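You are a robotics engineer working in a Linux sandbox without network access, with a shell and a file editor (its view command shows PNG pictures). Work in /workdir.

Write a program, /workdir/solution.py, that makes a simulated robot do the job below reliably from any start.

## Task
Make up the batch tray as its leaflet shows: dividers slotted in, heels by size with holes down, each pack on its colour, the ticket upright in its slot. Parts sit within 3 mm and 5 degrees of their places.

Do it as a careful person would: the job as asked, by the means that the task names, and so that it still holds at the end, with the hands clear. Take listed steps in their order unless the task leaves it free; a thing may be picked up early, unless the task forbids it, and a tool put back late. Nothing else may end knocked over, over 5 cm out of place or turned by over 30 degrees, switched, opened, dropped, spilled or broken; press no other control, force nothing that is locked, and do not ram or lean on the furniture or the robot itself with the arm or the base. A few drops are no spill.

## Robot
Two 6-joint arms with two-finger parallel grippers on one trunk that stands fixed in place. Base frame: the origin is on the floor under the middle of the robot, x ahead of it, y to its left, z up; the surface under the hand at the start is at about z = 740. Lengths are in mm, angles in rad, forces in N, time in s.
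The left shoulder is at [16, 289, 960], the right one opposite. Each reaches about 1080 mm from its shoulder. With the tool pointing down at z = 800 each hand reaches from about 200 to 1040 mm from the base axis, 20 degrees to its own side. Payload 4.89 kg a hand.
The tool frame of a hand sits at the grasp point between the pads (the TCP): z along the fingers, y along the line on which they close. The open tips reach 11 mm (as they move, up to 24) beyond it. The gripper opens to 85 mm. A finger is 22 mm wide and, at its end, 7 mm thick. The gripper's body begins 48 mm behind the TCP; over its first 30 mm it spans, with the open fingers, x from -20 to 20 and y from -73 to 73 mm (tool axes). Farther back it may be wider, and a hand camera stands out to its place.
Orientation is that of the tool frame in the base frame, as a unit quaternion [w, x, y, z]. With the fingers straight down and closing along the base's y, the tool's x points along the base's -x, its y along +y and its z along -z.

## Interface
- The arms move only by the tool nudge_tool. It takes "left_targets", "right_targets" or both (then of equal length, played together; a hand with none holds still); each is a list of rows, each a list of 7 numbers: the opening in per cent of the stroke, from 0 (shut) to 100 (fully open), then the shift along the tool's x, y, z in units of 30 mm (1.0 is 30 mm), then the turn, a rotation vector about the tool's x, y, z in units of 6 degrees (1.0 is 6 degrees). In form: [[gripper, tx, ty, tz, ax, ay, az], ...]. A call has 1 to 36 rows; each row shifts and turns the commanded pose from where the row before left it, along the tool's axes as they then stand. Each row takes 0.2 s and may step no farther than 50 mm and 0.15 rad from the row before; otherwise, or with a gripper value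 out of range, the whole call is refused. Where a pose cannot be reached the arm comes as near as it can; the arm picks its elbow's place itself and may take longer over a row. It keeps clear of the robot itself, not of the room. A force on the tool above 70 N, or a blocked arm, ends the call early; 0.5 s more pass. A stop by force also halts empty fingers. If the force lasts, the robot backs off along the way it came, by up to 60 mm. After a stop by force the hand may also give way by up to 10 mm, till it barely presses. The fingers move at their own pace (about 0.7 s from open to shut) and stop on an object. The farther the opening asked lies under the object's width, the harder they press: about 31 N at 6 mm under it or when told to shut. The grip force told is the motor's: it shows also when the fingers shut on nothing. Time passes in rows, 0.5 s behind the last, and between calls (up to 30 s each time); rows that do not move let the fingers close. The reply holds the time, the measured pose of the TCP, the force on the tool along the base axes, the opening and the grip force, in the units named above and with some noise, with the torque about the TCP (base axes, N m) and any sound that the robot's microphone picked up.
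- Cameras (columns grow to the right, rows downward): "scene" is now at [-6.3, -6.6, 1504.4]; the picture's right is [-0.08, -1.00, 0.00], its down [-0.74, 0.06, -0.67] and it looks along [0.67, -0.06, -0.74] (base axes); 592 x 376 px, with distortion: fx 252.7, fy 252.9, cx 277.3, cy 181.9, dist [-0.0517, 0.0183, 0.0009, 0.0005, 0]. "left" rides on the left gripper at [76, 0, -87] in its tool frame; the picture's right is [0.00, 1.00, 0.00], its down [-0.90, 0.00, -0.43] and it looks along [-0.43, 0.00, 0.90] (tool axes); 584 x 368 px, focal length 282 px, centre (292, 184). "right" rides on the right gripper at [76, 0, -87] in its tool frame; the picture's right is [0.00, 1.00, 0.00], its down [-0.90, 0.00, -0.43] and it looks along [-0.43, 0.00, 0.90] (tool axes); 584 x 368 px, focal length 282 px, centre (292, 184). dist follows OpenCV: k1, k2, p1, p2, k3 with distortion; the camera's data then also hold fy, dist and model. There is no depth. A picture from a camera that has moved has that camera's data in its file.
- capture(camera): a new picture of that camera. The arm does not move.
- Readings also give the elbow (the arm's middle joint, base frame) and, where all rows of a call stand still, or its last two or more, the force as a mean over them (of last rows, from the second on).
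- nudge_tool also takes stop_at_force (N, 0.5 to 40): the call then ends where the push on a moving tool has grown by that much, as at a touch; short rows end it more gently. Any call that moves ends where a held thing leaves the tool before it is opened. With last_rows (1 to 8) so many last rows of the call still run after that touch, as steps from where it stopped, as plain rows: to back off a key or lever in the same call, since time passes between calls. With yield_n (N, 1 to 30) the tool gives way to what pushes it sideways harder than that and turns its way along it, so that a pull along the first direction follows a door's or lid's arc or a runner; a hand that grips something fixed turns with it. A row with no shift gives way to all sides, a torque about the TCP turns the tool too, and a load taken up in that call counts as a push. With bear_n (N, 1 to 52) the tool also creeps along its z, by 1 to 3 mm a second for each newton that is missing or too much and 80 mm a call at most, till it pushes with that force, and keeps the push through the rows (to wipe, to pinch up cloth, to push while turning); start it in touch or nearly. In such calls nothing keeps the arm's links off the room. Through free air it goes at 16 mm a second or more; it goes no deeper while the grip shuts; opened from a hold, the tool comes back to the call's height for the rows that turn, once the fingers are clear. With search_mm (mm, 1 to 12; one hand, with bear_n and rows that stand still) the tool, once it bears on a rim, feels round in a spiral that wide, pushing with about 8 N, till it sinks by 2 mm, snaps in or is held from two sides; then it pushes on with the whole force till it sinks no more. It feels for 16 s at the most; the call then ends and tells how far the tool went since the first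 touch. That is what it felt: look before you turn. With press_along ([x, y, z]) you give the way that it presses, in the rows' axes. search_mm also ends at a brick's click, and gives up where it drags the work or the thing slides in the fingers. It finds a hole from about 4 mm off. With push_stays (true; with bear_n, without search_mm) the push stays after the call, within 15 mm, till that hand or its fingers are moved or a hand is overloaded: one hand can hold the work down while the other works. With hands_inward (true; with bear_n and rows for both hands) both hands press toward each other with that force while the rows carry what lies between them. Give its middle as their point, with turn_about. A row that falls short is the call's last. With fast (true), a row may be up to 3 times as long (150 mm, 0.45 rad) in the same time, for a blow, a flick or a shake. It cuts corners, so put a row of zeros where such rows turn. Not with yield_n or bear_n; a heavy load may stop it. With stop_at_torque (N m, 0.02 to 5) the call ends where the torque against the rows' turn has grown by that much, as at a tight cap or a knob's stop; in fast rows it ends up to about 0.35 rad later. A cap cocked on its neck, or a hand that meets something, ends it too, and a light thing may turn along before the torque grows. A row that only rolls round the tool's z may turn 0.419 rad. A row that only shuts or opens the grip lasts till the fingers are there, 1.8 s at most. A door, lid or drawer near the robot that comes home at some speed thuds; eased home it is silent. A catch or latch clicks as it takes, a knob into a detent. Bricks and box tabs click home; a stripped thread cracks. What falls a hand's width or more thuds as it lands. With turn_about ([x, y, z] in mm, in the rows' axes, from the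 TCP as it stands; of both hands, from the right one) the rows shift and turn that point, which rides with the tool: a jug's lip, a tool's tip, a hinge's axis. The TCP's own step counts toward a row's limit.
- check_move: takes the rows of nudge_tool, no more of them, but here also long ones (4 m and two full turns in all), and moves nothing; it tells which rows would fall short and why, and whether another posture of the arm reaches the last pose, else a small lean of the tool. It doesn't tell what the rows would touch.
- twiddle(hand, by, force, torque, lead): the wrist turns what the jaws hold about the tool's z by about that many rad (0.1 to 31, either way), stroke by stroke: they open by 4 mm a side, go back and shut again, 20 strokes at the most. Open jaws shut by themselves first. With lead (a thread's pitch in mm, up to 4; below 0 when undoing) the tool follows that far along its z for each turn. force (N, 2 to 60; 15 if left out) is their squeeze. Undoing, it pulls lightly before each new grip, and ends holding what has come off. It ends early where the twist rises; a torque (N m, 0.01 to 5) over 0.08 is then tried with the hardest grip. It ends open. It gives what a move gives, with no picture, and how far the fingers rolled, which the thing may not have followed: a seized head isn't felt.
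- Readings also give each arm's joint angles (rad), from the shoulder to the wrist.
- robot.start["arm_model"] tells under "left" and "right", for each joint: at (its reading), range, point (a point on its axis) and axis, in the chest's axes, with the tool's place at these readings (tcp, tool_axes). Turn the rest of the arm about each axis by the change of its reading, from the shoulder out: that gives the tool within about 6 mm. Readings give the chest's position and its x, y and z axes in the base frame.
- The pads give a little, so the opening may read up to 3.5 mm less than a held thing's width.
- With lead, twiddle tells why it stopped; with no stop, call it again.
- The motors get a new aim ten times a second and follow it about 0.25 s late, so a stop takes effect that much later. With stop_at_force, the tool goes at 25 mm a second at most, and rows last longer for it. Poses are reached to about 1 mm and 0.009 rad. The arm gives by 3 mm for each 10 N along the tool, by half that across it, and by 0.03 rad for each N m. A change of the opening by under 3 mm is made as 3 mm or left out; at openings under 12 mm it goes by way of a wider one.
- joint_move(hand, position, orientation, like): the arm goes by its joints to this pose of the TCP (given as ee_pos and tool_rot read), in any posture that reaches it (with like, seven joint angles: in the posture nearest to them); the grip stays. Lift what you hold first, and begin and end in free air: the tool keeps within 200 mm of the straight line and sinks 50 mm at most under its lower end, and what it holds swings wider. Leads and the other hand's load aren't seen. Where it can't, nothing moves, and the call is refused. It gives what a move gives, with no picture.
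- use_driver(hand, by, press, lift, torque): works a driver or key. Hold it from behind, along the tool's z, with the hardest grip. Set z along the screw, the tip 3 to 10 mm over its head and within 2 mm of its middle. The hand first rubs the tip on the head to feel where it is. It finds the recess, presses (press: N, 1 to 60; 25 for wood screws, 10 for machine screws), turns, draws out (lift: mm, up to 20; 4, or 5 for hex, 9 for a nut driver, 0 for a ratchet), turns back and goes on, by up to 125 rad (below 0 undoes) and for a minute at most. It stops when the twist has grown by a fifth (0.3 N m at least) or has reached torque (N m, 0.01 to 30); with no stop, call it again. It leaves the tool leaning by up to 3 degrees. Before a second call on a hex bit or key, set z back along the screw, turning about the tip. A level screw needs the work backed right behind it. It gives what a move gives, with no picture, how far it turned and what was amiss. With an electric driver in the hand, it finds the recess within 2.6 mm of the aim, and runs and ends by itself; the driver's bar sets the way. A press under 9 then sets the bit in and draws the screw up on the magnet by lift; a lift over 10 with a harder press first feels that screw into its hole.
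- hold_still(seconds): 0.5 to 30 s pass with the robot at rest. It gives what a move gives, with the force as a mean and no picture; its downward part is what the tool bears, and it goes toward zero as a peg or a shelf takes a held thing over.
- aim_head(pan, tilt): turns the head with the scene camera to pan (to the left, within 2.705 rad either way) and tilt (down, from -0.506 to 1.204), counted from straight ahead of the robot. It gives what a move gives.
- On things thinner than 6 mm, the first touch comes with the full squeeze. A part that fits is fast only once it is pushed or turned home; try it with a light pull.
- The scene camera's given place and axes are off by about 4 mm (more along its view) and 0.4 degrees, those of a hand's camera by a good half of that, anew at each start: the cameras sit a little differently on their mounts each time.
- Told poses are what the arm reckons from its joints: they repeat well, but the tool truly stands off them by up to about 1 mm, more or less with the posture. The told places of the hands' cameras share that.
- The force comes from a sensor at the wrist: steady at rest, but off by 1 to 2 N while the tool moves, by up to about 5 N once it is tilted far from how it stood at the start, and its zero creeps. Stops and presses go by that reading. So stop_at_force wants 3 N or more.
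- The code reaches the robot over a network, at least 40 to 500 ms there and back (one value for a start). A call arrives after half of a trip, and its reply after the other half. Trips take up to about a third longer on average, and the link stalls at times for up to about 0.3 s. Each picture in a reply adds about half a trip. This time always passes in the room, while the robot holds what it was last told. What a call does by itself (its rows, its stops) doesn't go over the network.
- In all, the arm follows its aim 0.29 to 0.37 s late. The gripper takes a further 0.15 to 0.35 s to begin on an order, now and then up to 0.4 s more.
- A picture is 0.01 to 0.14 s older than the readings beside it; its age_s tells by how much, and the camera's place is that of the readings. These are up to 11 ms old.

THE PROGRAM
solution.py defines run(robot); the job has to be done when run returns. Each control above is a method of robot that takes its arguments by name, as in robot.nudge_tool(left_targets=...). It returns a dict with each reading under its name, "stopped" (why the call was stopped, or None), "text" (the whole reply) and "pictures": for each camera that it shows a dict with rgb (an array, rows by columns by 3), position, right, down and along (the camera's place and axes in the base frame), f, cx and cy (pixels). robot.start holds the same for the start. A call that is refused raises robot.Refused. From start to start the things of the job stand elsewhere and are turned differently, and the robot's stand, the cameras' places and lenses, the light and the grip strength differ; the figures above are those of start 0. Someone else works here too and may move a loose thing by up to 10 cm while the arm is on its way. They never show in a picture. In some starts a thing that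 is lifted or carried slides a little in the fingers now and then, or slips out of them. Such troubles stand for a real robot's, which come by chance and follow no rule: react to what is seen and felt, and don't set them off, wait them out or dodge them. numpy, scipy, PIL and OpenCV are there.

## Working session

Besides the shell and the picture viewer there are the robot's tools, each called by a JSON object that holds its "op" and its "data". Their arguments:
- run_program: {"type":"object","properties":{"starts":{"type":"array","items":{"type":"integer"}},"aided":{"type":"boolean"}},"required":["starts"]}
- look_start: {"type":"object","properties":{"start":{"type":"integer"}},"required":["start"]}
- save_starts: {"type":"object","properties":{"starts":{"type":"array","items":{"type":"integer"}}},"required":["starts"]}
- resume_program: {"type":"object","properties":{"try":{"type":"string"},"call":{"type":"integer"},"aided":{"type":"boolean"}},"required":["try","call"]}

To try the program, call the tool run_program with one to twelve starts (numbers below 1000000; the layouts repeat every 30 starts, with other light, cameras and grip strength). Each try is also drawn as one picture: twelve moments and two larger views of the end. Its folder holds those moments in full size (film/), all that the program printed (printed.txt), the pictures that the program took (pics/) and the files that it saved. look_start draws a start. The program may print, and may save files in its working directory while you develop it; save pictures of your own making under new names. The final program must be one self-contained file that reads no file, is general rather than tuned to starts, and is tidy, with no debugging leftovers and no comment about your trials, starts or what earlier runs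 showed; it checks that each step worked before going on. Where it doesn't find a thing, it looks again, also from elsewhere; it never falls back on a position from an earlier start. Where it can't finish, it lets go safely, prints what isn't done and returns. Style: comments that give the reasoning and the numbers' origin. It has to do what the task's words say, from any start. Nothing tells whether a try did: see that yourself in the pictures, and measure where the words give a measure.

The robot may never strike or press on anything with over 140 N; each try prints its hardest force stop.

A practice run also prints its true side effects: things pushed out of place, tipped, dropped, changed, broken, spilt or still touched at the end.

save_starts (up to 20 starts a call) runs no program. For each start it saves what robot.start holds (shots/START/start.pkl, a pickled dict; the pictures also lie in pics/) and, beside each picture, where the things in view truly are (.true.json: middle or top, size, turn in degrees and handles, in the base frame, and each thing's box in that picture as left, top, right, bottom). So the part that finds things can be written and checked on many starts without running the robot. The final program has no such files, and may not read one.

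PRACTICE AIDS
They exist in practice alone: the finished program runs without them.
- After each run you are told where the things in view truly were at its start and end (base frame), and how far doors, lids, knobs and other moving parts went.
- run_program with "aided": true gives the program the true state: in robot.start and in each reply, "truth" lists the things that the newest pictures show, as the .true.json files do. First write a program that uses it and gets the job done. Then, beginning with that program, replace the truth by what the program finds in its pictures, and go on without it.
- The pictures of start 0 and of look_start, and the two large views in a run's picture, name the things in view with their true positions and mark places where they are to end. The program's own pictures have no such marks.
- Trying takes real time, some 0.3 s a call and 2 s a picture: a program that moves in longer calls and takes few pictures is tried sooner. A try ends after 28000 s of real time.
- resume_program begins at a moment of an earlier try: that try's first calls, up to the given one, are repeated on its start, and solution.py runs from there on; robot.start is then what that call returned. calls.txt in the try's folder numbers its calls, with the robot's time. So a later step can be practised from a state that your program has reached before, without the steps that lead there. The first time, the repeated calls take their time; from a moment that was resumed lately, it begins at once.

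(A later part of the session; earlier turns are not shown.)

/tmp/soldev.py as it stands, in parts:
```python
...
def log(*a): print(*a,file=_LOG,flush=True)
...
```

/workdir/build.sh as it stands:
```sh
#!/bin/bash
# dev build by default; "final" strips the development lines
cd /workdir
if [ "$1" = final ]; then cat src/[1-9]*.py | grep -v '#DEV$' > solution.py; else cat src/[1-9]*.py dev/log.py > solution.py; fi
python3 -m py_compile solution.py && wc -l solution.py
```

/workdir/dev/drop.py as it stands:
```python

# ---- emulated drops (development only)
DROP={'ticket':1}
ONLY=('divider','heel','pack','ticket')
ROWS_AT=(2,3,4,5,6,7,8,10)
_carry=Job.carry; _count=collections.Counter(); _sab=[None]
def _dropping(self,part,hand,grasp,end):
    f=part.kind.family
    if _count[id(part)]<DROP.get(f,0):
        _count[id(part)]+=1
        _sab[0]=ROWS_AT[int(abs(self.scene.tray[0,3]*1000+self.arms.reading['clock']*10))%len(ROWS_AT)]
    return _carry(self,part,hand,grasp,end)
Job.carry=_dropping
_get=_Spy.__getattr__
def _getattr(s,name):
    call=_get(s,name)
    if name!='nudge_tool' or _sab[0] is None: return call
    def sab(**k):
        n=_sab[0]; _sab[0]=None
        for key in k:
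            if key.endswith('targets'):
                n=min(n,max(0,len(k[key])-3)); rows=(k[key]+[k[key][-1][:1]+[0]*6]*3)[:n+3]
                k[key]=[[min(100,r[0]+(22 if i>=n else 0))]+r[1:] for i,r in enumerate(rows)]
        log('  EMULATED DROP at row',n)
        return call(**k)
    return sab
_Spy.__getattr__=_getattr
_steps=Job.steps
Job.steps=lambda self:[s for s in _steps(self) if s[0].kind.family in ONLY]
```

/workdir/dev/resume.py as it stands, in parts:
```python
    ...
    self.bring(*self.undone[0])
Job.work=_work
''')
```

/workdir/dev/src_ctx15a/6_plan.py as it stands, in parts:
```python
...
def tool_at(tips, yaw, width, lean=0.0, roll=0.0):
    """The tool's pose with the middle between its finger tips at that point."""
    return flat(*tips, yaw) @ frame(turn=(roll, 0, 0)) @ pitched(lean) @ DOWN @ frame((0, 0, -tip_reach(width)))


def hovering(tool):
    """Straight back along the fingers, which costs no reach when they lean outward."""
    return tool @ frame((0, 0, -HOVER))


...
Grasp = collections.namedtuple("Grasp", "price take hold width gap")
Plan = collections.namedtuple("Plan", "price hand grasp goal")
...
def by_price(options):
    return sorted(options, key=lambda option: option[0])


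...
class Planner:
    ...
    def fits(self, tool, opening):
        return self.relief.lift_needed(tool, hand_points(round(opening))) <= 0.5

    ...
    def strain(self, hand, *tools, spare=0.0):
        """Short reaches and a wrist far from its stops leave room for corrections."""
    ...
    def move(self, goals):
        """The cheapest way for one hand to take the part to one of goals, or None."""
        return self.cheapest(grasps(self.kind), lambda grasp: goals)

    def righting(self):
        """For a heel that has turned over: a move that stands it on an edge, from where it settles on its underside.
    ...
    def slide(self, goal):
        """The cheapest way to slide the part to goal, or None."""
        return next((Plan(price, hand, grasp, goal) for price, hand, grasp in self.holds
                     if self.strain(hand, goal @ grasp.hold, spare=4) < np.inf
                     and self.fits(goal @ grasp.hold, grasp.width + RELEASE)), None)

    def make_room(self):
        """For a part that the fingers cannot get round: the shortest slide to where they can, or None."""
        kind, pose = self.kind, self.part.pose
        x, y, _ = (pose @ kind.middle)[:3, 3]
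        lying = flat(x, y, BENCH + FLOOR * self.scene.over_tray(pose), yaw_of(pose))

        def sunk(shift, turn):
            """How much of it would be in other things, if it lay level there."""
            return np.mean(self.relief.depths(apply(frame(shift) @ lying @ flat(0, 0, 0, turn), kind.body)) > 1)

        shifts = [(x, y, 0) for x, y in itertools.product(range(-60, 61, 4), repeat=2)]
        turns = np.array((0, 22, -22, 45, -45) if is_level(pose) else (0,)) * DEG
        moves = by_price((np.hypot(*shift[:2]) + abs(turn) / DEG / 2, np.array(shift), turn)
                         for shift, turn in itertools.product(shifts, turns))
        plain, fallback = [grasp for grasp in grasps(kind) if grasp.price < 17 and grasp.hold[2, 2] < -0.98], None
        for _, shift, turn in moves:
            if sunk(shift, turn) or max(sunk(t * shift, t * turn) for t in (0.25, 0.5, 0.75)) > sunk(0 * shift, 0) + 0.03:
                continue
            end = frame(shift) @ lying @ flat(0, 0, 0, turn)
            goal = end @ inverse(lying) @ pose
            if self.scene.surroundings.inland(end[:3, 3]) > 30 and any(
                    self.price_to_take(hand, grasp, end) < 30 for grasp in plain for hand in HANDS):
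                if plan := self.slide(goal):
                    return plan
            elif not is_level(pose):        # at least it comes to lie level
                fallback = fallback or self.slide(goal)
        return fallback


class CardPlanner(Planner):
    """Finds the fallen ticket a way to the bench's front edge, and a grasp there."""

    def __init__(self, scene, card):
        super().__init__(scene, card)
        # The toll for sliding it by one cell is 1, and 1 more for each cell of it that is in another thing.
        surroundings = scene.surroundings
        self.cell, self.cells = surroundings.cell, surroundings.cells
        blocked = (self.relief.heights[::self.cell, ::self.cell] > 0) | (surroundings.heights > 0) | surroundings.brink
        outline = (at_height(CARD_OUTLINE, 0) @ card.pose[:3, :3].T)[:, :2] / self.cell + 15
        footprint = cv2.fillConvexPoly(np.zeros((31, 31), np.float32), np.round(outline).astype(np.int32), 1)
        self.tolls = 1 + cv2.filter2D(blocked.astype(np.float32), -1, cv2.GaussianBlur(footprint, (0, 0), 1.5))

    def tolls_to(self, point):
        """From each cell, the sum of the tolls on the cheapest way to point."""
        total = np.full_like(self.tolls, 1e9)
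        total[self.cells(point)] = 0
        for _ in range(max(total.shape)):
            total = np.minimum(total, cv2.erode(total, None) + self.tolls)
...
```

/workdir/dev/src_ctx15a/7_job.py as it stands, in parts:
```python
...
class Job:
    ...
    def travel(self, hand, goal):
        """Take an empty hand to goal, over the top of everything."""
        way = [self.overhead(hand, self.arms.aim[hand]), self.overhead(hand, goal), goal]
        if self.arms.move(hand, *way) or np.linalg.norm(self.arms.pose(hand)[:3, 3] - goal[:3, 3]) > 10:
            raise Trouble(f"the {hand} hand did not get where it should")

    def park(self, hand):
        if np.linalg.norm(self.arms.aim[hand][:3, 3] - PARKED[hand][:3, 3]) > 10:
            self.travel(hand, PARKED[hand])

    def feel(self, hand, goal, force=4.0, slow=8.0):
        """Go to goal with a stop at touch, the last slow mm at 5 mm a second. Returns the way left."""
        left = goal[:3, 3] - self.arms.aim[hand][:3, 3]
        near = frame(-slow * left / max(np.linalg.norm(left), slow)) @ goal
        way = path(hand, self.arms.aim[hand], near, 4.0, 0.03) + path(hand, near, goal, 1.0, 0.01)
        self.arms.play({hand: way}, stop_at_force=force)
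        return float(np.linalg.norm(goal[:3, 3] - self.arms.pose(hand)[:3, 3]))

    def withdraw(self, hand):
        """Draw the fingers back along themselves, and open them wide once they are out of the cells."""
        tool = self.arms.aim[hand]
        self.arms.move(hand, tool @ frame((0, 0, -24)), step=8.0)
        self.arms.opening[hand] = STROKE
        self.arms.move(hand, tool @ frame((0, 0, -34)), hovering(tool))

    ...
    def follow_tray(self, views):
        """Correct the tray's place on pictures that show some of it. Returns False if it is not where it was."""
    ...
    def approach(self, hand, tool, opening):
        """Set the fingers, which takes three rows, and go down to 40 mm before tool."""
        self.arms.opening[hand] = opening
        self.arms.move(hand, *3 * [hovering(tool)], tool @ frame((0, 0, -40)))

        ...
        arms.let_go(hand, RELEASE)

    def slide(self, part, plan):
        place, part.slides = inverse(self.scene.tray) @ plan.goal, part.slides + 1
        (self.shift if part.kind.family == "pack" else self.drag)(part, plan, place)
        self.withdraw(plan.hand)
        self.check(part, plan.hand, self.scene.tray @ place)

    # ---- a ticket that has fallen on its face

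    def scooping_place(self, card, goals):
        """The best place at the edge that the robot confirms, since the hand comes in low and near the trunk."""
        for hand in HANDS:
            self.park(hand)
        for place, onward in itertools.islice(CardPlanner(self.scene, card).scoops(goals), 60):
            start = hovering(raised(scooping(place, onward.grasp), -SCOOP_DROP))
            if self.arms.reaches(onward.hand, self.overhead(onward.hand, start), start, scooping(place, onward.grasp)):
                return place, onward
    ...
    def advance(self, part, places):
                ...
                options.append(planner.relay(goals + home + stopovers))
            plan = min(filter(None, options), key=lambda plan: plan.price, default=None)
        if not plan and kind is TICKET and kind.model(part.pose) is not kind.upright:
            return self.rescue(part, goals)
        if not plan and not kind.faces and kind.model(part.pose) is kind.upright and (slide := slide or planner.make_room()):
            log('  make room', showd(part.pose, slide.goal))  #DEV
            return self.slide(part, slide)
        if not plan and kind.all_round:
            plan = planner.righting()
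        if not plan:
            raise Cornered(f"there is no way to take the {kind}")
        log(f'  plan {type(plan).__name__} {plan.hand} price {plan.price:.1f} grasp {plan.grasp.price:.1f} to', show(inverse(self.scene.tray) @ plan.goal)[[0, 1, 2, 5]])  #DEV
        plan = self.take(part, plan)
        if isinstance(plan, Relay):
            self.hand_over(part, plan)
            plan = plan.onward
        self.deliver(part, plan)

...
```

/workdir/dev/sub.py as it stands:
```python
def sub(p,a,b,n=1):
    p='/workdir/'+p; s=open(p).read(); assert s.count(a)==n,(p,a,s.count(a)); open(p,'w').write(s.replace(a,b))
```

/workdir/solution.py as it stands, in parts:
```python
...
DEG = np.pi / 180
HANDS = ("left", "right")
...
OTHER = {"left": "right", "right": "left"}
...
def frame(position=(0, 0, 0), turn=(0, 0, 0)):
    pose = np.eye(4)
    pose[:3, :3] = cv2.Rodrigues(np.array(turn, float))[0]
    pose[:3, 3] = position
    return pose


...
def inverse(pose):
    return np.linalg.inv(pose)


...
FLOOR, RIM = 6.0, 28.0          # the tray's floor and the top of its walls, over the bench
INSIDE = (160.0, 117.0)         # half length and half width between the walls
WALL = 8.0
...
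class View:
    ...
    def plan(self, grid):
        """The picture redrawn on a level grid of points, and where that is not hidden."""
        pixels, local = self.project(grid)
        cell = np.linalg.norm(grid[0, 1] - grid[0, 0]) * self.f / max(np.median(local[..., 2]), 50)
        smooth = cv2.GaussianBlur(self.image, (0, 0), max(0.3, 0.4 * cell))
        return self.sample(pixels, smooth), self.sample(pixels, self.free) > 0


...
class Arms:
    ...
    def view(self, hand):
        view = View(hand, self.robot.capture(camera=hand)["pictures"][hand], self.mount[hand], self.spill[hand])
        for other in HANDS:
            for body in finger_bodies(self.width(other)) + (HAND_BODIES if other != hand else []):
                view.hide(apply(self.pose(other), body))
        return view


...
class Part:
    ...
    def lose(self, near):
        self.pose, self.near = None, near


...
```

```bash
cd /workdir && grep -n "def finger_bodies" -B12 -A25 src/*.py | cut -d- -f3- | cut -c1-170; sed -n 205,222p runs/074_start3051/calls.txt
```

```text
# ----------------------------------------------------------------------------------- vision

BURNT = 248     # a colour this bright has run into the camera's limit


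def tip_reach(opening):
    """How far the finger tips stand beyond the TCP: they swing on 57.5 mm links."""
    return np.sqrt(57.5 ** 2 - (opening / 2 - 5.5) ** 2) - 33.0


src/3_vision.py:12:def finger_bodies(opening):
    """Convex pieces of both fingers in the tool frame: pad, its backing and the linkage."""
    y, tip = opening / 2, tip_reach(opening)
    finger = [corners((-11, 11), (y, y + 7), (tip - 38, tip)),
              np.r_[corners((-8, 8), (y + 7,), (tip - 42, tip - 5)), corners((-8, 8), (y + 13.5,), (tip - 42, tip - 9))],
              np.r_[corners((-15, 15), (y, y + 33), (tip - 41,)), corners((-20, 20), (7, 70), (-72,))]]
    return finger + [piece * (1, -1, 1) for piece in finger]


HAND_BODIES = [np.r_[corners((-20, 20), (-20, 20), (-48,)), corners((-56, 42), (-72, 72), (-80, -95)),
                     corners((-56, 56), (-56, 56), (-300,))],
               corners((40, 100), (-24, 24), (-80, -130))]


class View:
    """A hand camera's picture, with its place and the parts of it that hands and loads hide."""

    def __init__(self, hand, picture, mount, spill=0.0):
        axes = np.column_stack([picture["right"], picture["down"], picture["along"]])
        self.told = frame(picture["position"], Rotation.from_matrix(axes).as_rotvec())
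        self.hand, self.mount, self.spill = hand, mount, spill
        self.f = picture["f"]
        # The given centre counts from the picture's corner, the arrays from the first pixel's middle.
        self.centre = np.array([picture["cx"], picture["cy"]]) - 0.5
        self.image = cv2.GaussianBlur(np.asarray(picture["rgb"], np.float32), (0, 0), 0.6)
        self.free = np.zeros(self.image.shape[:2], np.uint8)
205 555.1 s nudge_tool
206 555.2 s capture
207 557.5 s nudge_tool
208 561.6 s nudge_tool
209 563.5 s nudge_tool
210 565.1 s nudge_tool
211 566.9 s nudge_tool
212 570.4 s nudge_tool
213 570.5 s capture
214 573.9 s nudge_tool
215 574.0 s capture
216 577.4 s nudge_tool
217 577.5 s capture
218 584.4 s nudge_tool
219 584.5 s capture
220 587.9 s nudge_tool
221 588.0 s capture
222 591.4 s nudge_tool
```

```bash
cd /workdir && python3 - <<'E'
exec(open('dev/sub.py').read())
sub('src/6_plan.py','''                fallback = fallback or self.slide(goal)
        return fallback
''','''                fallback = fallback or self.slide(goal)
        return fallback

    def tray_pull(self):
        """For a part that has fallen against one end of the tray: how to draw the tray off by its other end, or None.

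        The fingers need 18 mm beside the wall. Two pulls of 20 mm, the most that this can come to, leave
        the tray within 5 cm of its place. Shut and 12 mm deep, the fingers touch 13.5 mm from their middle.
        """
        tray, plans = self.scene.tray, []
        x = (inverse(tray) @ self.part.pose @ self.kind.middle)[0, 3]
        if not 0 < abs(x) - INSIDE[0] - WALL < 30:
            return None
        way = -np.sign(x)
        goal = tray @ frame((20 * way, 0, 0))
        for hand, yaw, lean in itertools.product(HANDS, (90, 270), range(-42, 43, 7)):
            take, hold = (tool_at((way * (INSIDE[0] - off), 0, RIM - 12), yaw * DEG, 0, lean * DEG) for off in (24, 13.5))
            price = abs(lean) / 3 + sum(self.strain(hand, tool, hovering(tool)) for tool in (tray @ take, goal @ hold))
            if price < np.inf and self.fits(tray @ take, 0):
                plans.append(Plan(price, hand, Grasp(0, take, hold, 0, 0), goal))
        return next(iter(by_price(plans)), None)
''')
sub('src/7_job.py','''    # ---- a ticket that has fallen on its face
''','''    def pull_tray(self, part, plan):
        """Draw the tray away from a part, with the shut fingers behind its wall."""
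        arms, hand, scene = self.arms, plan.hand, self.scene
        pull = inverse(scene.tray) @ plan.goal
        self.park(OTHER[hand])
        self.travel(hand, hovering(scene.tray @ plan.grasp.take))
        if self.follow_tray([arms.view(hand)]):
            self.approach(hand, scene.tray @ plan.grasp.take, 0)
            if self.feel(hand, scene.tray @ plan.grasp.take) < 3:
                goal = scene.tray @ pull
                arms.move(hand, goal @ plan.grasp.hold, goal @ plan.grasp.take, step=3.0, stop_at_force=15)
                log('  pulled', arms.reading['stopped'], arms.reading[hand + '_ft_force'])  #DEV
            self.withdraw(hand)
        self.tray_lost = True
        part.lose((part.pose @ part.kind.middle)[:3, 3])

    # ---- a ticket that has fallen on its face
''')
sub('src/7_job.py','''            plan = planner.righting()
        if not plan:
''','''            plan = planner.righting()
        if not plan and (pull := planner.tray_pull()):
            log('  tray pull', pull.hand, pull.price)  #DEV
            return self.pull_tray(part, pull)
        if not plan:
''')
sub('dev/resume.py','''Job.work=_work
''','''Job.work=_work
_r2=run
def run(robot):
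    robot.start['pictures']={{h:dict(rgb=np.zeros(3)) for h in HANDS}}; _r2(robot)
''')
E
python3 dev/resume.py 074_start3051:217 && tail -5 solution.py | cut -c1-200
```

```text
    self.bring(*self.undone[0])
Job.work=_work
_r2=run
def run(robot):
    robot.start['pictures']={h:dict(rgb=np.zeros(3)) for h in HANDS}; _r2(robot)
```

{"op": "resume_program", "data": {"try": "074_start3051", "call": 216, "aided": true}}

```text
start 3051: the program ran to its end; ended at 679 s after 45 calls; force stops 0; side effects: none; picture: runs/076_start3051/film.png
truly, at the start (base frame, mm): wooden batch tray middle [777.0, 115.0, 754.0], turned -90.0 degrees; small bare heel middle [670.0, -368.0, 748.0], turned -94.0 degrees; small bare heel middle [884.0, 485.0, 748.0], turned -121.0 degrees; banded pack of grey covers middle [697.0, -191.0, 751.0], turned -99.0 degrees; medium bare heel middle [666.0, 516.0, 749.0], turned 136.0 degrees; medium bare heel middle [811.0, -333.0, 749.0], turned -165.0 degrees; banded pack of white covers middle [964.0, -221.0, 751.0], turned 27.0 degrees; large bare heel middle [990.0, -328.0, 751.0], turned 40.0 degrees; large bare heel middle [776.0, 462.0, 751.0], turned 41.0 degrees; banded pack of red covers middle [821.0, -191.0, 751.0], turned -99.0 degrees; long divider middle [805.0, 400.0, 757.0], turned 0.0 degrees; short divider middle [805.0, 340.0, 757.0], turned 0.0 degrees; long divider middle [805.0, 370.0, 757.0], turned 0.0 degrees; short divider middle [805.0, 310.0, 757.0], turned 0.0 degrees; yellow batch ticket middle [951.0, 156.0, 775.0], turned -87.0 degrees; divider rack middle [805.0, 355.0, 747.0], turned -90.0 degrees
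truly, at the end (base frame, mm): wooden batch tray middle [776.0, 97.0, 754.0], turned -90.0 degrees; small bare heel middle [670.0, -368.0, 748.0], turned -94.0 degrees; small bare heel middle [884.0, 485.0, 748.0], turned -121.0 degrees; banded pack of grey covers middle [697.0, -191.0, 751.0], turned -99.0 degrees; medium bare heel middle [666.0, 516.0, 749.0], turned 136.0 degrees; medium bare heel middle [811.0, -333.0, 749.0], turned -165.0 degrees; banded pack of white covers middle [964.0, -221.0, 751.0], turned 27.0 degrees; large bare heel middle [990.0, -328.0, 751.0], turned 40.0 degrees; large bare heel middle [776.0, 462.0, 751.0], turned 41.0 degrees; banded pack of red covers middle [821.0, -191.0, 751.0], turned -99.0 degrees; long divider middle [730.0, 96.0, 757.0], turned -90.0 degrees; short divider middle [769.0, 92.0, 757.0], turned 0.0 degrees; long divider middle [808.0, 97.0, 757.0], turned -90.0 degrees; short divider middle [769.0, 175.0, 757.0], turned -180.0 degrees; yellow batch ticket middle [951.0, 156.0, 775.0], turned -87.0 degrees; star nut middle [663.0, -600.0, 749.0], turned -90.0 degrees
The tray is made up, and every part was seen in its place.
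```

```bash
cd /workdir && cat runs/076_start3051/log.txt | cut -c1-170
```

```text
EMULATED resume short divider
  #2 picture left
  #4 picture left
  #6 picture left
  upright short divider 0.95 [795.63 285.9  740.     0.     0.     0.18]
  found TRUE-est [0.4 0.1 0. ] yaw -0.2 tilt 0
short divider t=589.8 at [795.63 285.9  740.     0.     0.     0.18] off [ 26.72 175.29  -6.     0.     0.    -0.15]
  tray pull right 5.053802676948136
  #9 picture right
  tray 0.93 [ 0.17 -0.06 -0.04]
  fine [-0.03 -0.05  0.01]
  pulled None [0.4, -0.3, 0.3]
  #17 picture left
  #19 picture left
  #21 picture left
  tray 0.9 [ 0. -0. -0.]
  fine [ 0.04 -0.03  0.  ]
  #23 picture left
  #25 picture left
  #27 picture left
  upright short divider 0.98 [795.58 285.68 740.     0.     0.     0.15]
  found TRUE-est [0.4 0.3 0. ] yaw -0.1 tilt 0
short divider t=640.1 at [795.58 285.68 740.     0.     0.     0.15] off [ 27.08 192.73  -6.     0.     0.    -0.32]
  plan Plan left price 4.6 grasp 0.0 to [ 4. -0.  6. 90.]
  #29 picture left
  look 0.98 [0.12 0.19 0.09] TRUE-est [0.3 0.1 0. ] yaw -0.2 tilt 0
  grip 4.1 of 4.0 opening 10 [0.2, 0.2, 1.1]
  short by 0.1
  carry lifts [0 0 0 0 0 0 0]
  #35 picture left
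  held TRUE-est [0.2 0.3 0.8] yaw -0.2 tilt 0
  tray 0.96 [ 0.15  0.09 -0.02]
  fine [ 0.03 -0.05 -0.01]
  end in 0.7 [0.1, 0.4, 1.0]
  at wall False 2.2 [2.4, -0.2, 1.0]
  level False [-0.3, 1.1, 0.2] [-0.13, -0.04, -0.01]
  #40 t=670.2 stopped: stopped in row 10 (left hand): the force on the tool changed by as much as was asked; the commanded pose now lies on the row's line, as far along a
  seated -0.1 [-0.7, 0.5, 0.5]
  #44 picture left
  look 0.94 [-0.   -0.46  0.05] TRUE-est [-1.1 -0.1  0. ] yaw -0.5 tilt 0
  tray 0.94 [ 0.03 -0.77  0.01]
  fine [-0.02 -0.06 -0.01]
  DONE short divider [-0.   -0.46  0.05]
END 679.1
```

```bash
cd /workdir && ./build.sh && cat dev/drop.py >> solution.py && printf "\nDROP={}\nONLY=('ticket',)\n" >> solution.py
```

```text
2441 solution.py
```

{"op": "run_program", "data": {"starts": [3041,3042,3044,3049,3055,3058], "aided": true}}

```text
start 3041: the program ran to its end; ended at 133 s after 49 calls; force stops 0; side effects: none; picture: runs/077_start3041/film.png
truly, at the start (base frame, mm): wooden batch tray middle [644.0, 65.0, 754.0], turned -90.0 degrees; small bare heel middle [518.0, -321.0, 748.0], turned -115.0 degrees; small bare heel middle [807.0, 414.0, 748.0], turned 22.0 degrees; banded pack of grey covers middle [553.0, -193.0, 751.0], turned 38.0 degrees; medium bare heel middle [573.0, 463.0, 749.0], turned 12.0 degrees; medium bare heel middle [524.0, -418.0, 749.0], turned -53.0 degrees; banded pack of white covers middle [870.0, -255.0, 751.0], turned 103.0 degrees; large bare heel middle [807.0, -398.0, 751.0], turned 40.0 degrees; large bare heel middle [666.0, 448.0, 751.0], turned 40.0 degrees; banded pack of red covers middle [713.0, -210.0, 751.0], turned -77.0 degrees; long divider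 middle [655.0, 350.0, 757.0], turned 0.0 degrees; short divider middle [655.0, 290.0, 757.0], turned 0.0 degrees; long divider middle [655.0, 320.0, 757.0], turned 0.0 degrees; short divider middle [655.0, 260.0, 757.0], turned 0.0 degrees; yellow batch ticket middle [826.0, 112.0, 775.0], turned -74.0 degrees; divider rack middle [655.0, 305.0, 747.0], turned -90.0 degrees
truly, at the end (base frame, mm): wooden batch tray middle [643.0, 68.0, 754.0], turned -89.0 degrees; small bare heel middle [518.0, -321.0, 748.0], turned -115.0 degrees; small bare heel middle [807.0, 414.0, 748.0], turned 22.0 degrees; banded pack of grey covers middle [553.0, -193.0, 751.0], turned 38.0 degrees; medium bare heel middle [573.0, 463.0, 749.0], turned 12.0 degrees; medium bare heel middle [524.0, -418.0, 749.0], turned -53.0 degrees; banded pack of white covers middle [870.0, -255.0, 751.0], turned 103.0 degrees; large bare heel middle [807.0, -398.0, 751.0], turned 40.0 degrees; large bare heel middle [666.0, 448.0, 751.0], turned 40.0 degrees; banded pack of red covers middle [713.0, -210.0, 751.0], turned -77.0 degrees; long divider middle [655.0, 350.0, 757.0], turned 0.0 degrees; short divider middle [655.0, 290.0, 757.0], turned 0.0 degrees; long divider middle [655.0, 320.0, 757.0], turned 0.0 degrees; short divider middle [655.0, 260.0, 757.0], turned 0.0 degrees; yellow batch ticket middle [770.0, -12.0, 779.0], turned -89.0 degrees; star nut middle [513.0, -650.0, 749.0], turned -90.0 degrees
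The tray is made up, and every part was seen in its place.

start 3042: the program ran to its end; ended at 116 s after 47 calls; force stops 0; side effects: none; picture: runs/077_start3042/film.png
truly, at the start (base frame, mm): wooden batch tray middle [692.0, 11.0, 754.0], turned -89.0 degrees; small bare heel middle [551.0, -490.0, 748.0], turned -26.0 degrees; small bare heel middle [867.0, 407.0, 748.0], turned -167.0 degrees; banded pack of grey covers middle [577.0, -370.0, 751.0], turned -94.0 degrees; medium bare heel middle [579.0, 417.0, 749.0], turned -51.0 degrees; medium bare heel middle [671.0, -474.0, 749.0], turned -143.0 degrees; banded pack of white covers middle [752.0, -200.0, 751.0], turned -179.0 degrees; large bare heel middle [802.0, -429.0, 751.0], turned 24.0 degrees; large bare heel middle [672.0, 420.0, 751.0], turned -49.0 degrees; banded pack of red covers middle [682.0, -322.0, 751.0], turned -70.0 degrees; long divider middle [697.0, 313.0, 757.0], turned 2.0 degrees; short divider middle [699.0, 253.0, 757.0], turned 2.0 degrees; long divider middle [698.0, 283.0, 757.0], turned 2.0 degrees; short divider middle [700.0, 223.0, 757.0], turned 2.0 degrees; yellow batch ticket middle [864.0, 165.0, 775.0], turned -86.0 degrees; divider rack middle [698.0, 268.0, 747.0], turned -88.0 degrees
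truly, at the end (base frame, mm): wooden batch tray middle [691.0, 13.0, 754.0], turned -89.0 degrees; small bare heel middle [551.0, -490.0, 748.0], turned -26.0 degrees; small bare heel middle [867.0, 407.0, 748.0], turned -167.0 degrees; banded pack of grey covers middle [577.0, -370.0, 751.0], turned -94.0 degrees; medium bare heel middle [579.0, 417.0, 749.0], turned -51.0 degrees; medium bare heel middle [671.0, -474.0, 749.0], turned -143.0 degrees; banded pack of white covers middle [752.0, -200.0, 751.0], turned -179.0 degrees; large bare heel middle [802.0, -429.0, 751.0], turned 24.0 degrees; large bare heel middle [672.0, 420.0, 751.0], turned -49.0 degrees; banded pack of red covers middle [682.0, -322.0, 751.0], turned -70.0 degrees; long divider middle [697.0, 313.0, 757.0], turned 2.0 degrees; short divider middle [699.0, 253.0, 757.0], turned 2.0 degrees; long divider middle [698.0, 283.0, 757.0], turned 2.0 degrees; short divider middle [700.0, 223.0, 757.0], turned 2.0 degrees; yellow batch ticket middle [818.0, -68.0, 779.0], turned -90.0 degrees; feed plate middle [660.0, -560.0, 761.0], turned 0.0 degrees
The tray is made up, and every part was seen in its place.

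start 3044: the program ran to its end; ended at 127 s after 49 calls; force stops 0; side effects: none; picture: runs/077_start3044/film.png
truly, at the start (base frame, mm): wooden batch tray middle [639.0, 44.0, 754.0], turned -89.0 degrees; small bare heel middle [506.0, -213.0, 748.0], turned -112.0 degrees; small bare heel middle [739.0, 471.0, 748.0], turned 69.0 degrees; banded pack of grey covers middle [830.0, -181.0, 751.0], turned 95.0 degrees; medium bare heel middle [520.0, 493.0, 749.0], turned 78.0 degrees; medium bare heel middle [585.0, -368.0, 749.0], turned -160.0 degrees; banded pack of white covers middle [734.0, -259.0, 751.0], turned -94.0 degrees; large bare heel middle [800.0, -379.0, 751.0], turned 170.0 degrees; large bare heel middle [646.0, 476.0, 751.0], turned -17.0 degrees; banded pack of red covers middle [620.0, -218.0, 751.0], turned -133.0 degrees; long divider middle [724.0, 361.0, 757.0], turned 6.0 degrees; short divider middle [730.0, 302.0, 757.0], turned 6.0 degrees; long divider middle [727.0, 332.0, 757.0], turned 6.0 degrees; short divider middle [733.0, 272.0, 757.0], turned 6.0 degrees; yellow batch ticket middle [855.0, 53.0, 775.0], turned -68.0 degrees; bridge bar middle [770.0, -475.0, 745.0], turned -88.0 degrees
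truly, at the end (base frame, mm): wooden batch tray middle [638.0, 47.0, 754.0], turned -88.0 degrees; small bare heel middle [506.0, -213.0, 748.0], turned -112.0 degrees; small bare heel middle [739.0, 471.0, 748.0], turned 69.0 degrees; banded pack of grey covers middle [830.0, -181.0, 751.0], turned 95.0 degrees; medium bare heel middle [520.0, 493.0, 749.0], turned 78.0 degrees; medium bare heel middle [585.0, -368.0, 749.0], turned -160.0 degrees; banded pack of white covers middle [734.0, -259.0, 751.0], turned -94.0 degrees; large bare heel middle [800.0, -379.0, 751.0], turned 170.0 degrees; large bare heel middle [646.0, 476.0, 751.0], turned -17.0 degrees; banded pack of red covers middle [620.0, -218.0, 751.0], turned -133.0 degrees; long divider middle [724.0, 361.0, 757.0], turned 6.0 degrees; short divider middle [730.0, 302.0, 757.0], turned 6.0 degrees; long divider middle [727.0, 332.0, 757.0], turned 6.0 degrees; short divider middle [733.0, 272.0, 757.0], turned 6.0 degrees; yellow batch ticket middle [765.0, -33.0, 779.0], turned -89.0 degrees; star nut middle [513.0, -650.0, 749.0], turned -90.0 degrees
The tray is made up, and every part was seen in its place.

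start 3049: the program ran to its end; ended at 178 s after 63 calls; force stops 0; side effects: none; picture: runs/077_start3049/film.png
truly, at the start (base frame, mm): wooden batch tray middle [778.0, 46.0, 754.0], turned -100.0 degrees; small bare heel middle [684.0, -342.0, 748.0], turned 15.0 degrees; small bare heel middle [1005.0, 426.0, 748.0], turned 47.0 degrees; banded pack of grey covers middle [753.0, -228.0, 751.0], turned -8.0 degrees; medium bare heel middle [676.0, 467.0, 749.0], turned -99.0 degrees; medium bare heel middle [824.0, -322.0, 749.0], turned 74.0 degrees; banded pack of white covers middle [989.0, -33.0, 751.0], turned -94.0 degrees; large bare heel middle [898.0, -210.0, 751.0], turned 66.0 degrees; large bare heel middle [756.0, 439.0, 751.0], turned -157.0 degrees; banded pack of red covers middle [959.0, -346.0, 751.0], turned 7.0 degrees; long divider middle [805.0, 350.0, 757.0], turned 0.0 degrees; short divider middle [805.0, 290.0, 757.0], turned 0.0 degrees; long divider middle [805.0, 320.0, 757.0], turned 0.0 degrees; short divider middle [805.0, 260.0, 757.0], turned 0.0 degrees; yellow batch ticket middle [992.0, 174.0, 775.0], turned -100.0 degrees; divider rack middle [805.0, 305.0, 747.0], turned -90.0 degrees
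truly, at the end (base frame, mm): wooden batch tray middle [777.0, 47.0, 754.0], turned -100.0 degrees; small bare heel middle [684.0, -342.0, 748.0], turned 15.0 degrees; small bare heel middle [1005.0, 426.0, 748.0], turned 47.0 degrees; banded pack of grey covers middle [753.0, -228.0, 751.0], turned -8.0 degrees; medium bare heel middle [676.0, 467.0, 749.0], turned -99.0 degrees; medium bare heel middle [824.0, -322.0, 749.0], turned 74.0 degrees; banded pack of white covers middle [989.0, -33.0, 751.0], turned -94.0 degrees; large bare heel middle [898.0, -210.0, 751.0], turned 66.0 degrees; large bare heel middle [756.0, 439.0, 751.0], turned -157.0 degrees; banded pack of red covers middle [959.0, -346.0, 751.0], turned 7.0 degrees; long divider middle [805.0, 350.0, 757.0], turned 0.0 degrees; short divider middle [805.0, 290.0, 757.0], turned 0.0 degrees; long divider middle [805.0, 320.0, 757.0], turned 0.0 degrees; short divider middle [805.0, 260.0, 757.0], turned 0.0 degrees; yellow batch ticket middle [885.0, -56.0, 779.0], turned -100.0 degrees; star nut middle [663.0, -650.0, 749.0], turned -90.0 degrees
The tray is made up, and every part was seen in its place.

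start 3055: the program ran to its end; ended at 133 s after 48 calls; force stops 0; side effects: none; picture: runs/077_start3055/film.png
truly, at the start (base frame, mm): wooden batch tray middle [737.0, -94.0, 754.0], turned -85.0 degrees; small bare heel middle [612.0, -527.0, 748.0], turned 122.0 degrees; small bare heel middle [984.0, 236.0, 748.0], turned -15.0 degrees; banded pack of grey covers middle [634.0, -359.0, 751.0], turned -103.0 degrees; medium bare heel middle [633.0, 286.0, 749.0], turned 100.0 degrees; medium bare heel middle [735.0, -529.0, 749.0], turned -49.0 degrees; banded pack of white covers middle [899.0, -384.0, 751.0], turned -169.0 degrees; large bare heel middle [836.0, -552.0, 751.0], turned 43.0 degrees; large bare heel middle [756.0, 315.0, 751.0], turned -80.0 degrees; banded pack of red covers middle [752.0, -401.0, 751.0], turned -109.0 degrees; long divider middle [775.0, 204.0, 757.0], turned 1.0 degrees; short divider middle [776.0, 144.0, 757.0], turned 1.0 degrees; long divider middle [775.0, 174.0, 757.0], turned 1.0 degrees; short divider middle [776.0, 114.0, 757.0], turned 1.0 degrees; yellow batch ticket middle [921.0, -83.0, 775.0], turned -96.0 degrees; divider rack middle [776.0, 159.0, 747.0], turned -89.0 degrees
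truly, at the end (base frame, mm): wooden batch tray middle [737.0, -96.0, 754.0], turned -86.0 degrees; small bare heel middle [612.0, -527.0, 748.0], turned 122.0 degrees; small bare heel middle [984.0, 236.0, 748.0], turned -15.0 degrees; banded pack of grey covers middle [634.0, -359.0, 751.0], turned -103.0 degrees; medium bare heel middle [633.0, 286.0, 749.0], turned 100.0 degrees; medium bare heel middle [735.0, -529.0, 749.0], turned -49.0 degrees; banded pack of white covers middle [899.0, -384.0, 751.0], turned -169.0 degrees; large bare heel middle [836.0, -552.0, 751.0], turned 43.0 degrees; large bare heel middle [756.0, 315.0, 751.0], turned -80.0 degrees; banded pack of red covers middle [752.0, -401.0, 751.0], turned -109.0 degrees; long divider middle [775.0, 204.0, 757.0], turned 1.0 degrees; short divider middle [776.0, 144.0, 757.0], turned 1.0 degrees; long divider middle [775.0, 174.0, 757.0], turned 1.0 degrees; short divider middle [776.0, 114.0, 757.0], turned 1.0 degrees; yellow batch ticket middle [868.0, -167.0, 779.0], turned -85.0 degrees
The tray is made up, and every part was seen in its place.

start 3058: the program ran to its end; ended at 142 s after 54 calls; force stops 0; side effects: none; picture: runs/077_start3058/film.png
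truly, at the start (base frame, mm): wooden batch tray middle [726.0, -103.0, 754.0], turned -92.0 degrees; small bare heel middle [612.0, -478.0, 748.0], turned -90.0 degrees; small bare heel middle [972.0, 285.0, 748.0], turned 9.0 degrees; banded pack of grey covers middle [617.0, -359.0, 751.0], turned -92.0 degrees; medium bare heel middle [702.0, 260.0, 749.0], turned -8.0 degrees; medium bare heel middle [725.0, -548.0, 749.0], turned -17.0 degrees; banded pack of white covers middle [1014.0, -340.0, 751.0], turned 135.0 degrees; large bare heel middle [834.0, -521.0, 751.0], turned -89.0 degrees; large bare heel middle [694.0, 342.0, 751.0], turned -20.0 degrees; banded pack of red covers middle [805.0, -385.0, 751.0], turned -40.0 degrees; long divider middle [796.0, 192.0, 757.0], turned 3.0 degrees; short divider middle [799.0, 133.0, 757.0], turned 3.0 degrees; long divider middle [798.0, 162.0, 757.0], turned 3.0 degrees; short divider middle [801.0, 103.0, 757.0], turned 3.0 degrees; yellow batch ticket middle [920.0, 37.0, 775.0], turned -106.0 degrees; feed plate middle [710.0, -660.0, 761.0], turned 0.0 degrees
truly, at the end (base frame, mm): wooden batch tray middle [725.0, -103.0, 754.0], turned -93.0 degrees; small bare heel middle [612.0, -478.0, 748.0], turned -90.0 degrees; small bare heel middle [972.0, 285.0, 748.0], turned 9.0 degrees; banded pack of grey covers middle [617.0, -359.0, 751.0], turned -92.0 degrees; medium bare heel middle [702.0, 260.0, 749.0], turned -8.0 degrees; medium bare heel middle [725.0, -548.0, 749.0], turned -17.0 degrees; banded pack of white covers middle [1014.0, -340.0, 751.0], turned 135.0 degrees; large bare heel middle [834.0, -521.0, 751.0], turned -89.0 degrees; large bare heel middle [694.0, 342.0, 751.0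], turned -20.0 degrees; banded pack of red covers middle [805.0, -385.0, 751.0], turned -40.0 degrees; long divider middle [796.0, 192.0, 757.0], turned 3.0 degrees; short divider middle [799.0, 133.0, 757.0], turned 3.0 degrees; long divider middle [798.0, 162.0, 757.0], turned 3.0 degrees; short divider middle [801.0, 103.0, 757.0], turned 3.0 degrees; yellow batch ticket middle [847.0, -191.0, 779.0], turned -92.0 degrees
The tray is made up, and every part was seen in its place.
```

```bash
cd /workdir && for d in runs/077_*; do echo "== $d"; awk '/^ticket t=/{f=1} /DONE ticket/{print; f=0} f' $d/log.txt | grep -vE "picture|carry|fine|  tray|short by|stopped" | cut -c1-130; done
```

```text
== runs/077_start3041
ticket t=49.4 at [824.97 111.65 748.     0.     0.   -73.46] off [-127.3    57.34   -4.      0.      0.     16.11]
  plan Plan left price 20.1 grasp 14.0 to [ 82. 132.  12.  -0.]
  look 0.99 [ 0.02  0.2  -0.39] TRUE-est [-0.1  0.9 -0.5] yaw -0.1 tilt 0
  grip 1.7 of 2.0 opening 30 [-2.1, -0.3, 1.9]
  held TRUE-est [-0.3  0.   0.1] yaw -0.5 tilt 0
  end in 0.2 [-4.5, -0.7, 2.8]
  at wall True 5.8 [-4.2, -1.1, 1.9]
  level False [-2.3, -0.4, 1.3] [0.2, -0.32, 0.34]
  seated -0.6 [-3.1, -0.1, 2.8]
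  look 0.83 [ 0.01  1.01 -0.31] TRUE-est [-3.3  0.4 -0.5] yaw 0.7 tilt 0
  DONE ticket [ 0.01  0.74 -0.76]
== runs/077_start3042
ticket t=39.8 at [865.42 165.05 748.01   0.     0.   -85.63] off [-234.9    50.01   -3.99    0.      0.      3.9 ]
  plan Plan left price 6.4 grasp 0.0 to [ 82. 132.  12.   0.]
  look 0.99 [ 0.01 -0.55 -0.28] TRUE-est [-0.1 -0.9 -0.5] yaw -0.1 tilt 0
  grip 1.6 of 2.0 opening 30 [0.0, 0.0, 0.0]
  held TRUE-est [ 0.1 -0.   0.4] yaw 0.4 tilt 0
  end in 0.4 [0.1, 0.5, 0.5]
  at wall True 4.1 [0.4, -0.1, -0.1]
  level False [0.0, 0.0, 0.4] [-0.01, 0.02, 0.01]
  seated -0.1 [0.1, -0.4, 0.9]
  look 0.94 [-0.    0.31 -0.27] TRUE-est [-1.9 -0.1 -0.5] yaw -0.2 tilt 0
  DONE ticket [-0.    0.13 -0.67]
== runs/077_start3044
ticket t=46.8 at [855.05  52.6  747.99   0.     0.   -67.7 ] off [-87.23  91.92  -4.01   0.     0.    21.28]
  plan Plan left price 38.9 grasp 33.6 to [ 82. 132.  12.   0.]
  look 0.75 [-0.01 -0.24  0.15] TRUE-est [-0.4  0.3 -0.5] yaw -0.5 tilt 0
  grip 1.7 of 2.0 opening 44 [0.4, 1.8, 2.1]
  held TRUE-est [-1.6  0.1 -0.8] yaw 0.1 tilt 0
  end in 0.9 [1.9, 1.2, 3.2]
  at wall True 4.0 [1.5, 1.4, 3.3]
  level False [1.7, 1.9, 2.5] [0.03, 0.12, -0.06]
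  seated 0.8 [1.1, 1.5, 3.7]
  look 0.94 [-0.    0.37  0.21] TRUE-est [-2.6  0.1 -0.5] yaw -0.3 tilt 0
  DONE ticket [-0.    0.15 -0.21]
== runs/077_start3049
ticket t=112.5 at [991.59 174.68 748.01  -0.    -0.   -99.38] off [-246.4    63.36   -3.99    0.      0.      0.77]
  plan Plan left price 44.8 grasp 38.0 to [ 82. 132.  12.   0.]
  look 0.86 [-0.   -0.53  0.1 ] TRUE-est [ 0.6  1.  -0.5] yaw -0.7 tilt 0
  grip 1.6 of 2.0 opening 56 [-0.2, 0.8, -0.3]
  held TRUE-est [-0.4  0.2 -0.3] yaw 0.0 tilt 0
  end in 1.4 [-0.1, 0.3, -0.8]
  at wall True 2.6 [-0.6, 0.1, -1.3]
  level False [-0.2, 0.6, -0.8] [-0.1, -0.09, 0.1]
  seated 0.3 [-0.4, 0.0, -0.2]
  look 0.99 [-0.01 -0.81 -0.1 ] TRUE-est [ 0.2  0.2 -0.5] yaw 0.1 tilt 0
  DONE ticket [-0.01  0.19 -0.  ]
== runs/077_start3055
ticket t=46.4 at [922.2  -84.09 747.98  -0.    -0.   -95.72] off [-77.05  60.62  -4.02   0.     0.   -10.41]
  plan Plan right price 14.6 grasp 8.0 to [ 82. 132.  12.  -0.]
  look 0.78 [-0.   -0.3  -0.27] TRUE-est [-1.  -1.  -0.5] yaw -0.0 tilt 0
  grip 1.6 of 2.0 opening 39 [-0.5, 0.7, 1.2]
  held TRUE-est [-0.8  0.5 -0.5] yaw 0.2 tilt 0
  end in 0.4 [-0.2, 0.9, 0.7]
  at wall True 4.1 [0.5, 0.5, -0.1]
  level False [-0.9, 0.1, 0.5] [0.0, -0.12, 0.01]
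  seated 1.1 [-0.1, 0.5, 1.2]
  look 0.9 [0.   0.15 0.12] TRUE-est [ 1.  -0.3 -0.5] yaw 0.2 tilt 0
  DONE ticket [-0.01  0.64  0.63]
== runs/077_start3058
ticket t=76.8 at [ 919.65   35.77  747.77   -0.     -0.   -105.69] off [-229.83   62.94   -4.23    0.      0.    -13.21]
  plan Plan right price 24.1 grasp 17.6 to [ 82. 132.  12.   0.]
  look 0.9 [ 0.   -0.38 -0.12] TRUE-est [-1.3  0.4 -0.3] yaw -0.2 tilt 0
  grip 1.7 of 2.0 opening 30 [-2.1, 1.4, -0.7]
  held TRUE-est [-1.7 -0.2  0.5] yaw -0.2 tilt 0
  end in 0.5 [-3.3, 1.9, -1.8]
  at wall True 2.8 [-3.2, 2.2, -1.3]
  level False [-2.9, 1.6, -1.5] [-0.03, -0.31, -0.29]
  seated -0.4 [-2.6, 1.6, -1.1]
  look 0.99 [-0.01 -0.   -0.01] TRUE-est [ 0.3  0.9 -0.5] yaw 0.5 tilt 0
  DONE ticket [-0.02  0.87  0.18]
```

```bash
cd /workdir && ./build.sh && sed 's/f=part.kind.family/f=part.kind.name/' dev/drop.py >> solution.py && printf "\nDROP={'short':1}\nONLY=('divider',)\nROWS_AT=(1,1,2,2,2)\n" >> solution.py; cat dev/d.sh
```

```text
2441 solution.py
#!/bin/bash
# compact story of the drops in a run: d.sh NNN [start]
for f in /workdir/runs/$1_start${2:-*}/log.txt; do echo "== $(basename $(dirname $f))"
awk '/EMULATED|left the tool/{on=1} /DONE/{if(on)printf " DONE\n"; on=0}
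 on&&/^(long|short|large|medium|small|red|white|grey|ticket)/{printf " | %s", (k==$1)?"":$1; k=$1}
 !on&&/^(long|short|large|medium|small|red|white|grey|ticket)/{k=$1; nm=$1}
 /EMULATED/{printf "%s drop%s:", nm, $5} /left the tool/{printf " SLIP"}
 on&&/upright/{for(i=2;i<=NF;i++) if($i+0==$i){printf " u%s",$i; break}} on&&/tumbled/{printf " t%s",$2}
 on&&/found/{gsub(/[][]/," "); printf " (%s %s %s y%s t%s)",$3,$4,$5,$7,$9}
 on&&/  plan/{printf " %s-%s %s",$2,substr($3,1,1),$5} on&&/make room/{printf " ROOM"} on&&/rescue at/{printf " rescue"} on&&/  leg/{printf " leg"} on&&/  under/{printf " scoop:%s",$2}
 on&&/  look/{if($2<0.7)printf " look%s",$2} on&&/seated/{printf " seat%s",$2} on&&/  slide/{printf " slide"}
 /TROUBLE/&&!/left the fingers/{$1=""; printf " [%s]",substr($0,2,42)} /FAILED/{printf "\n%s\n",$0} /FINAL/{print}' $f | cut -c1-${3:-420}; done
```

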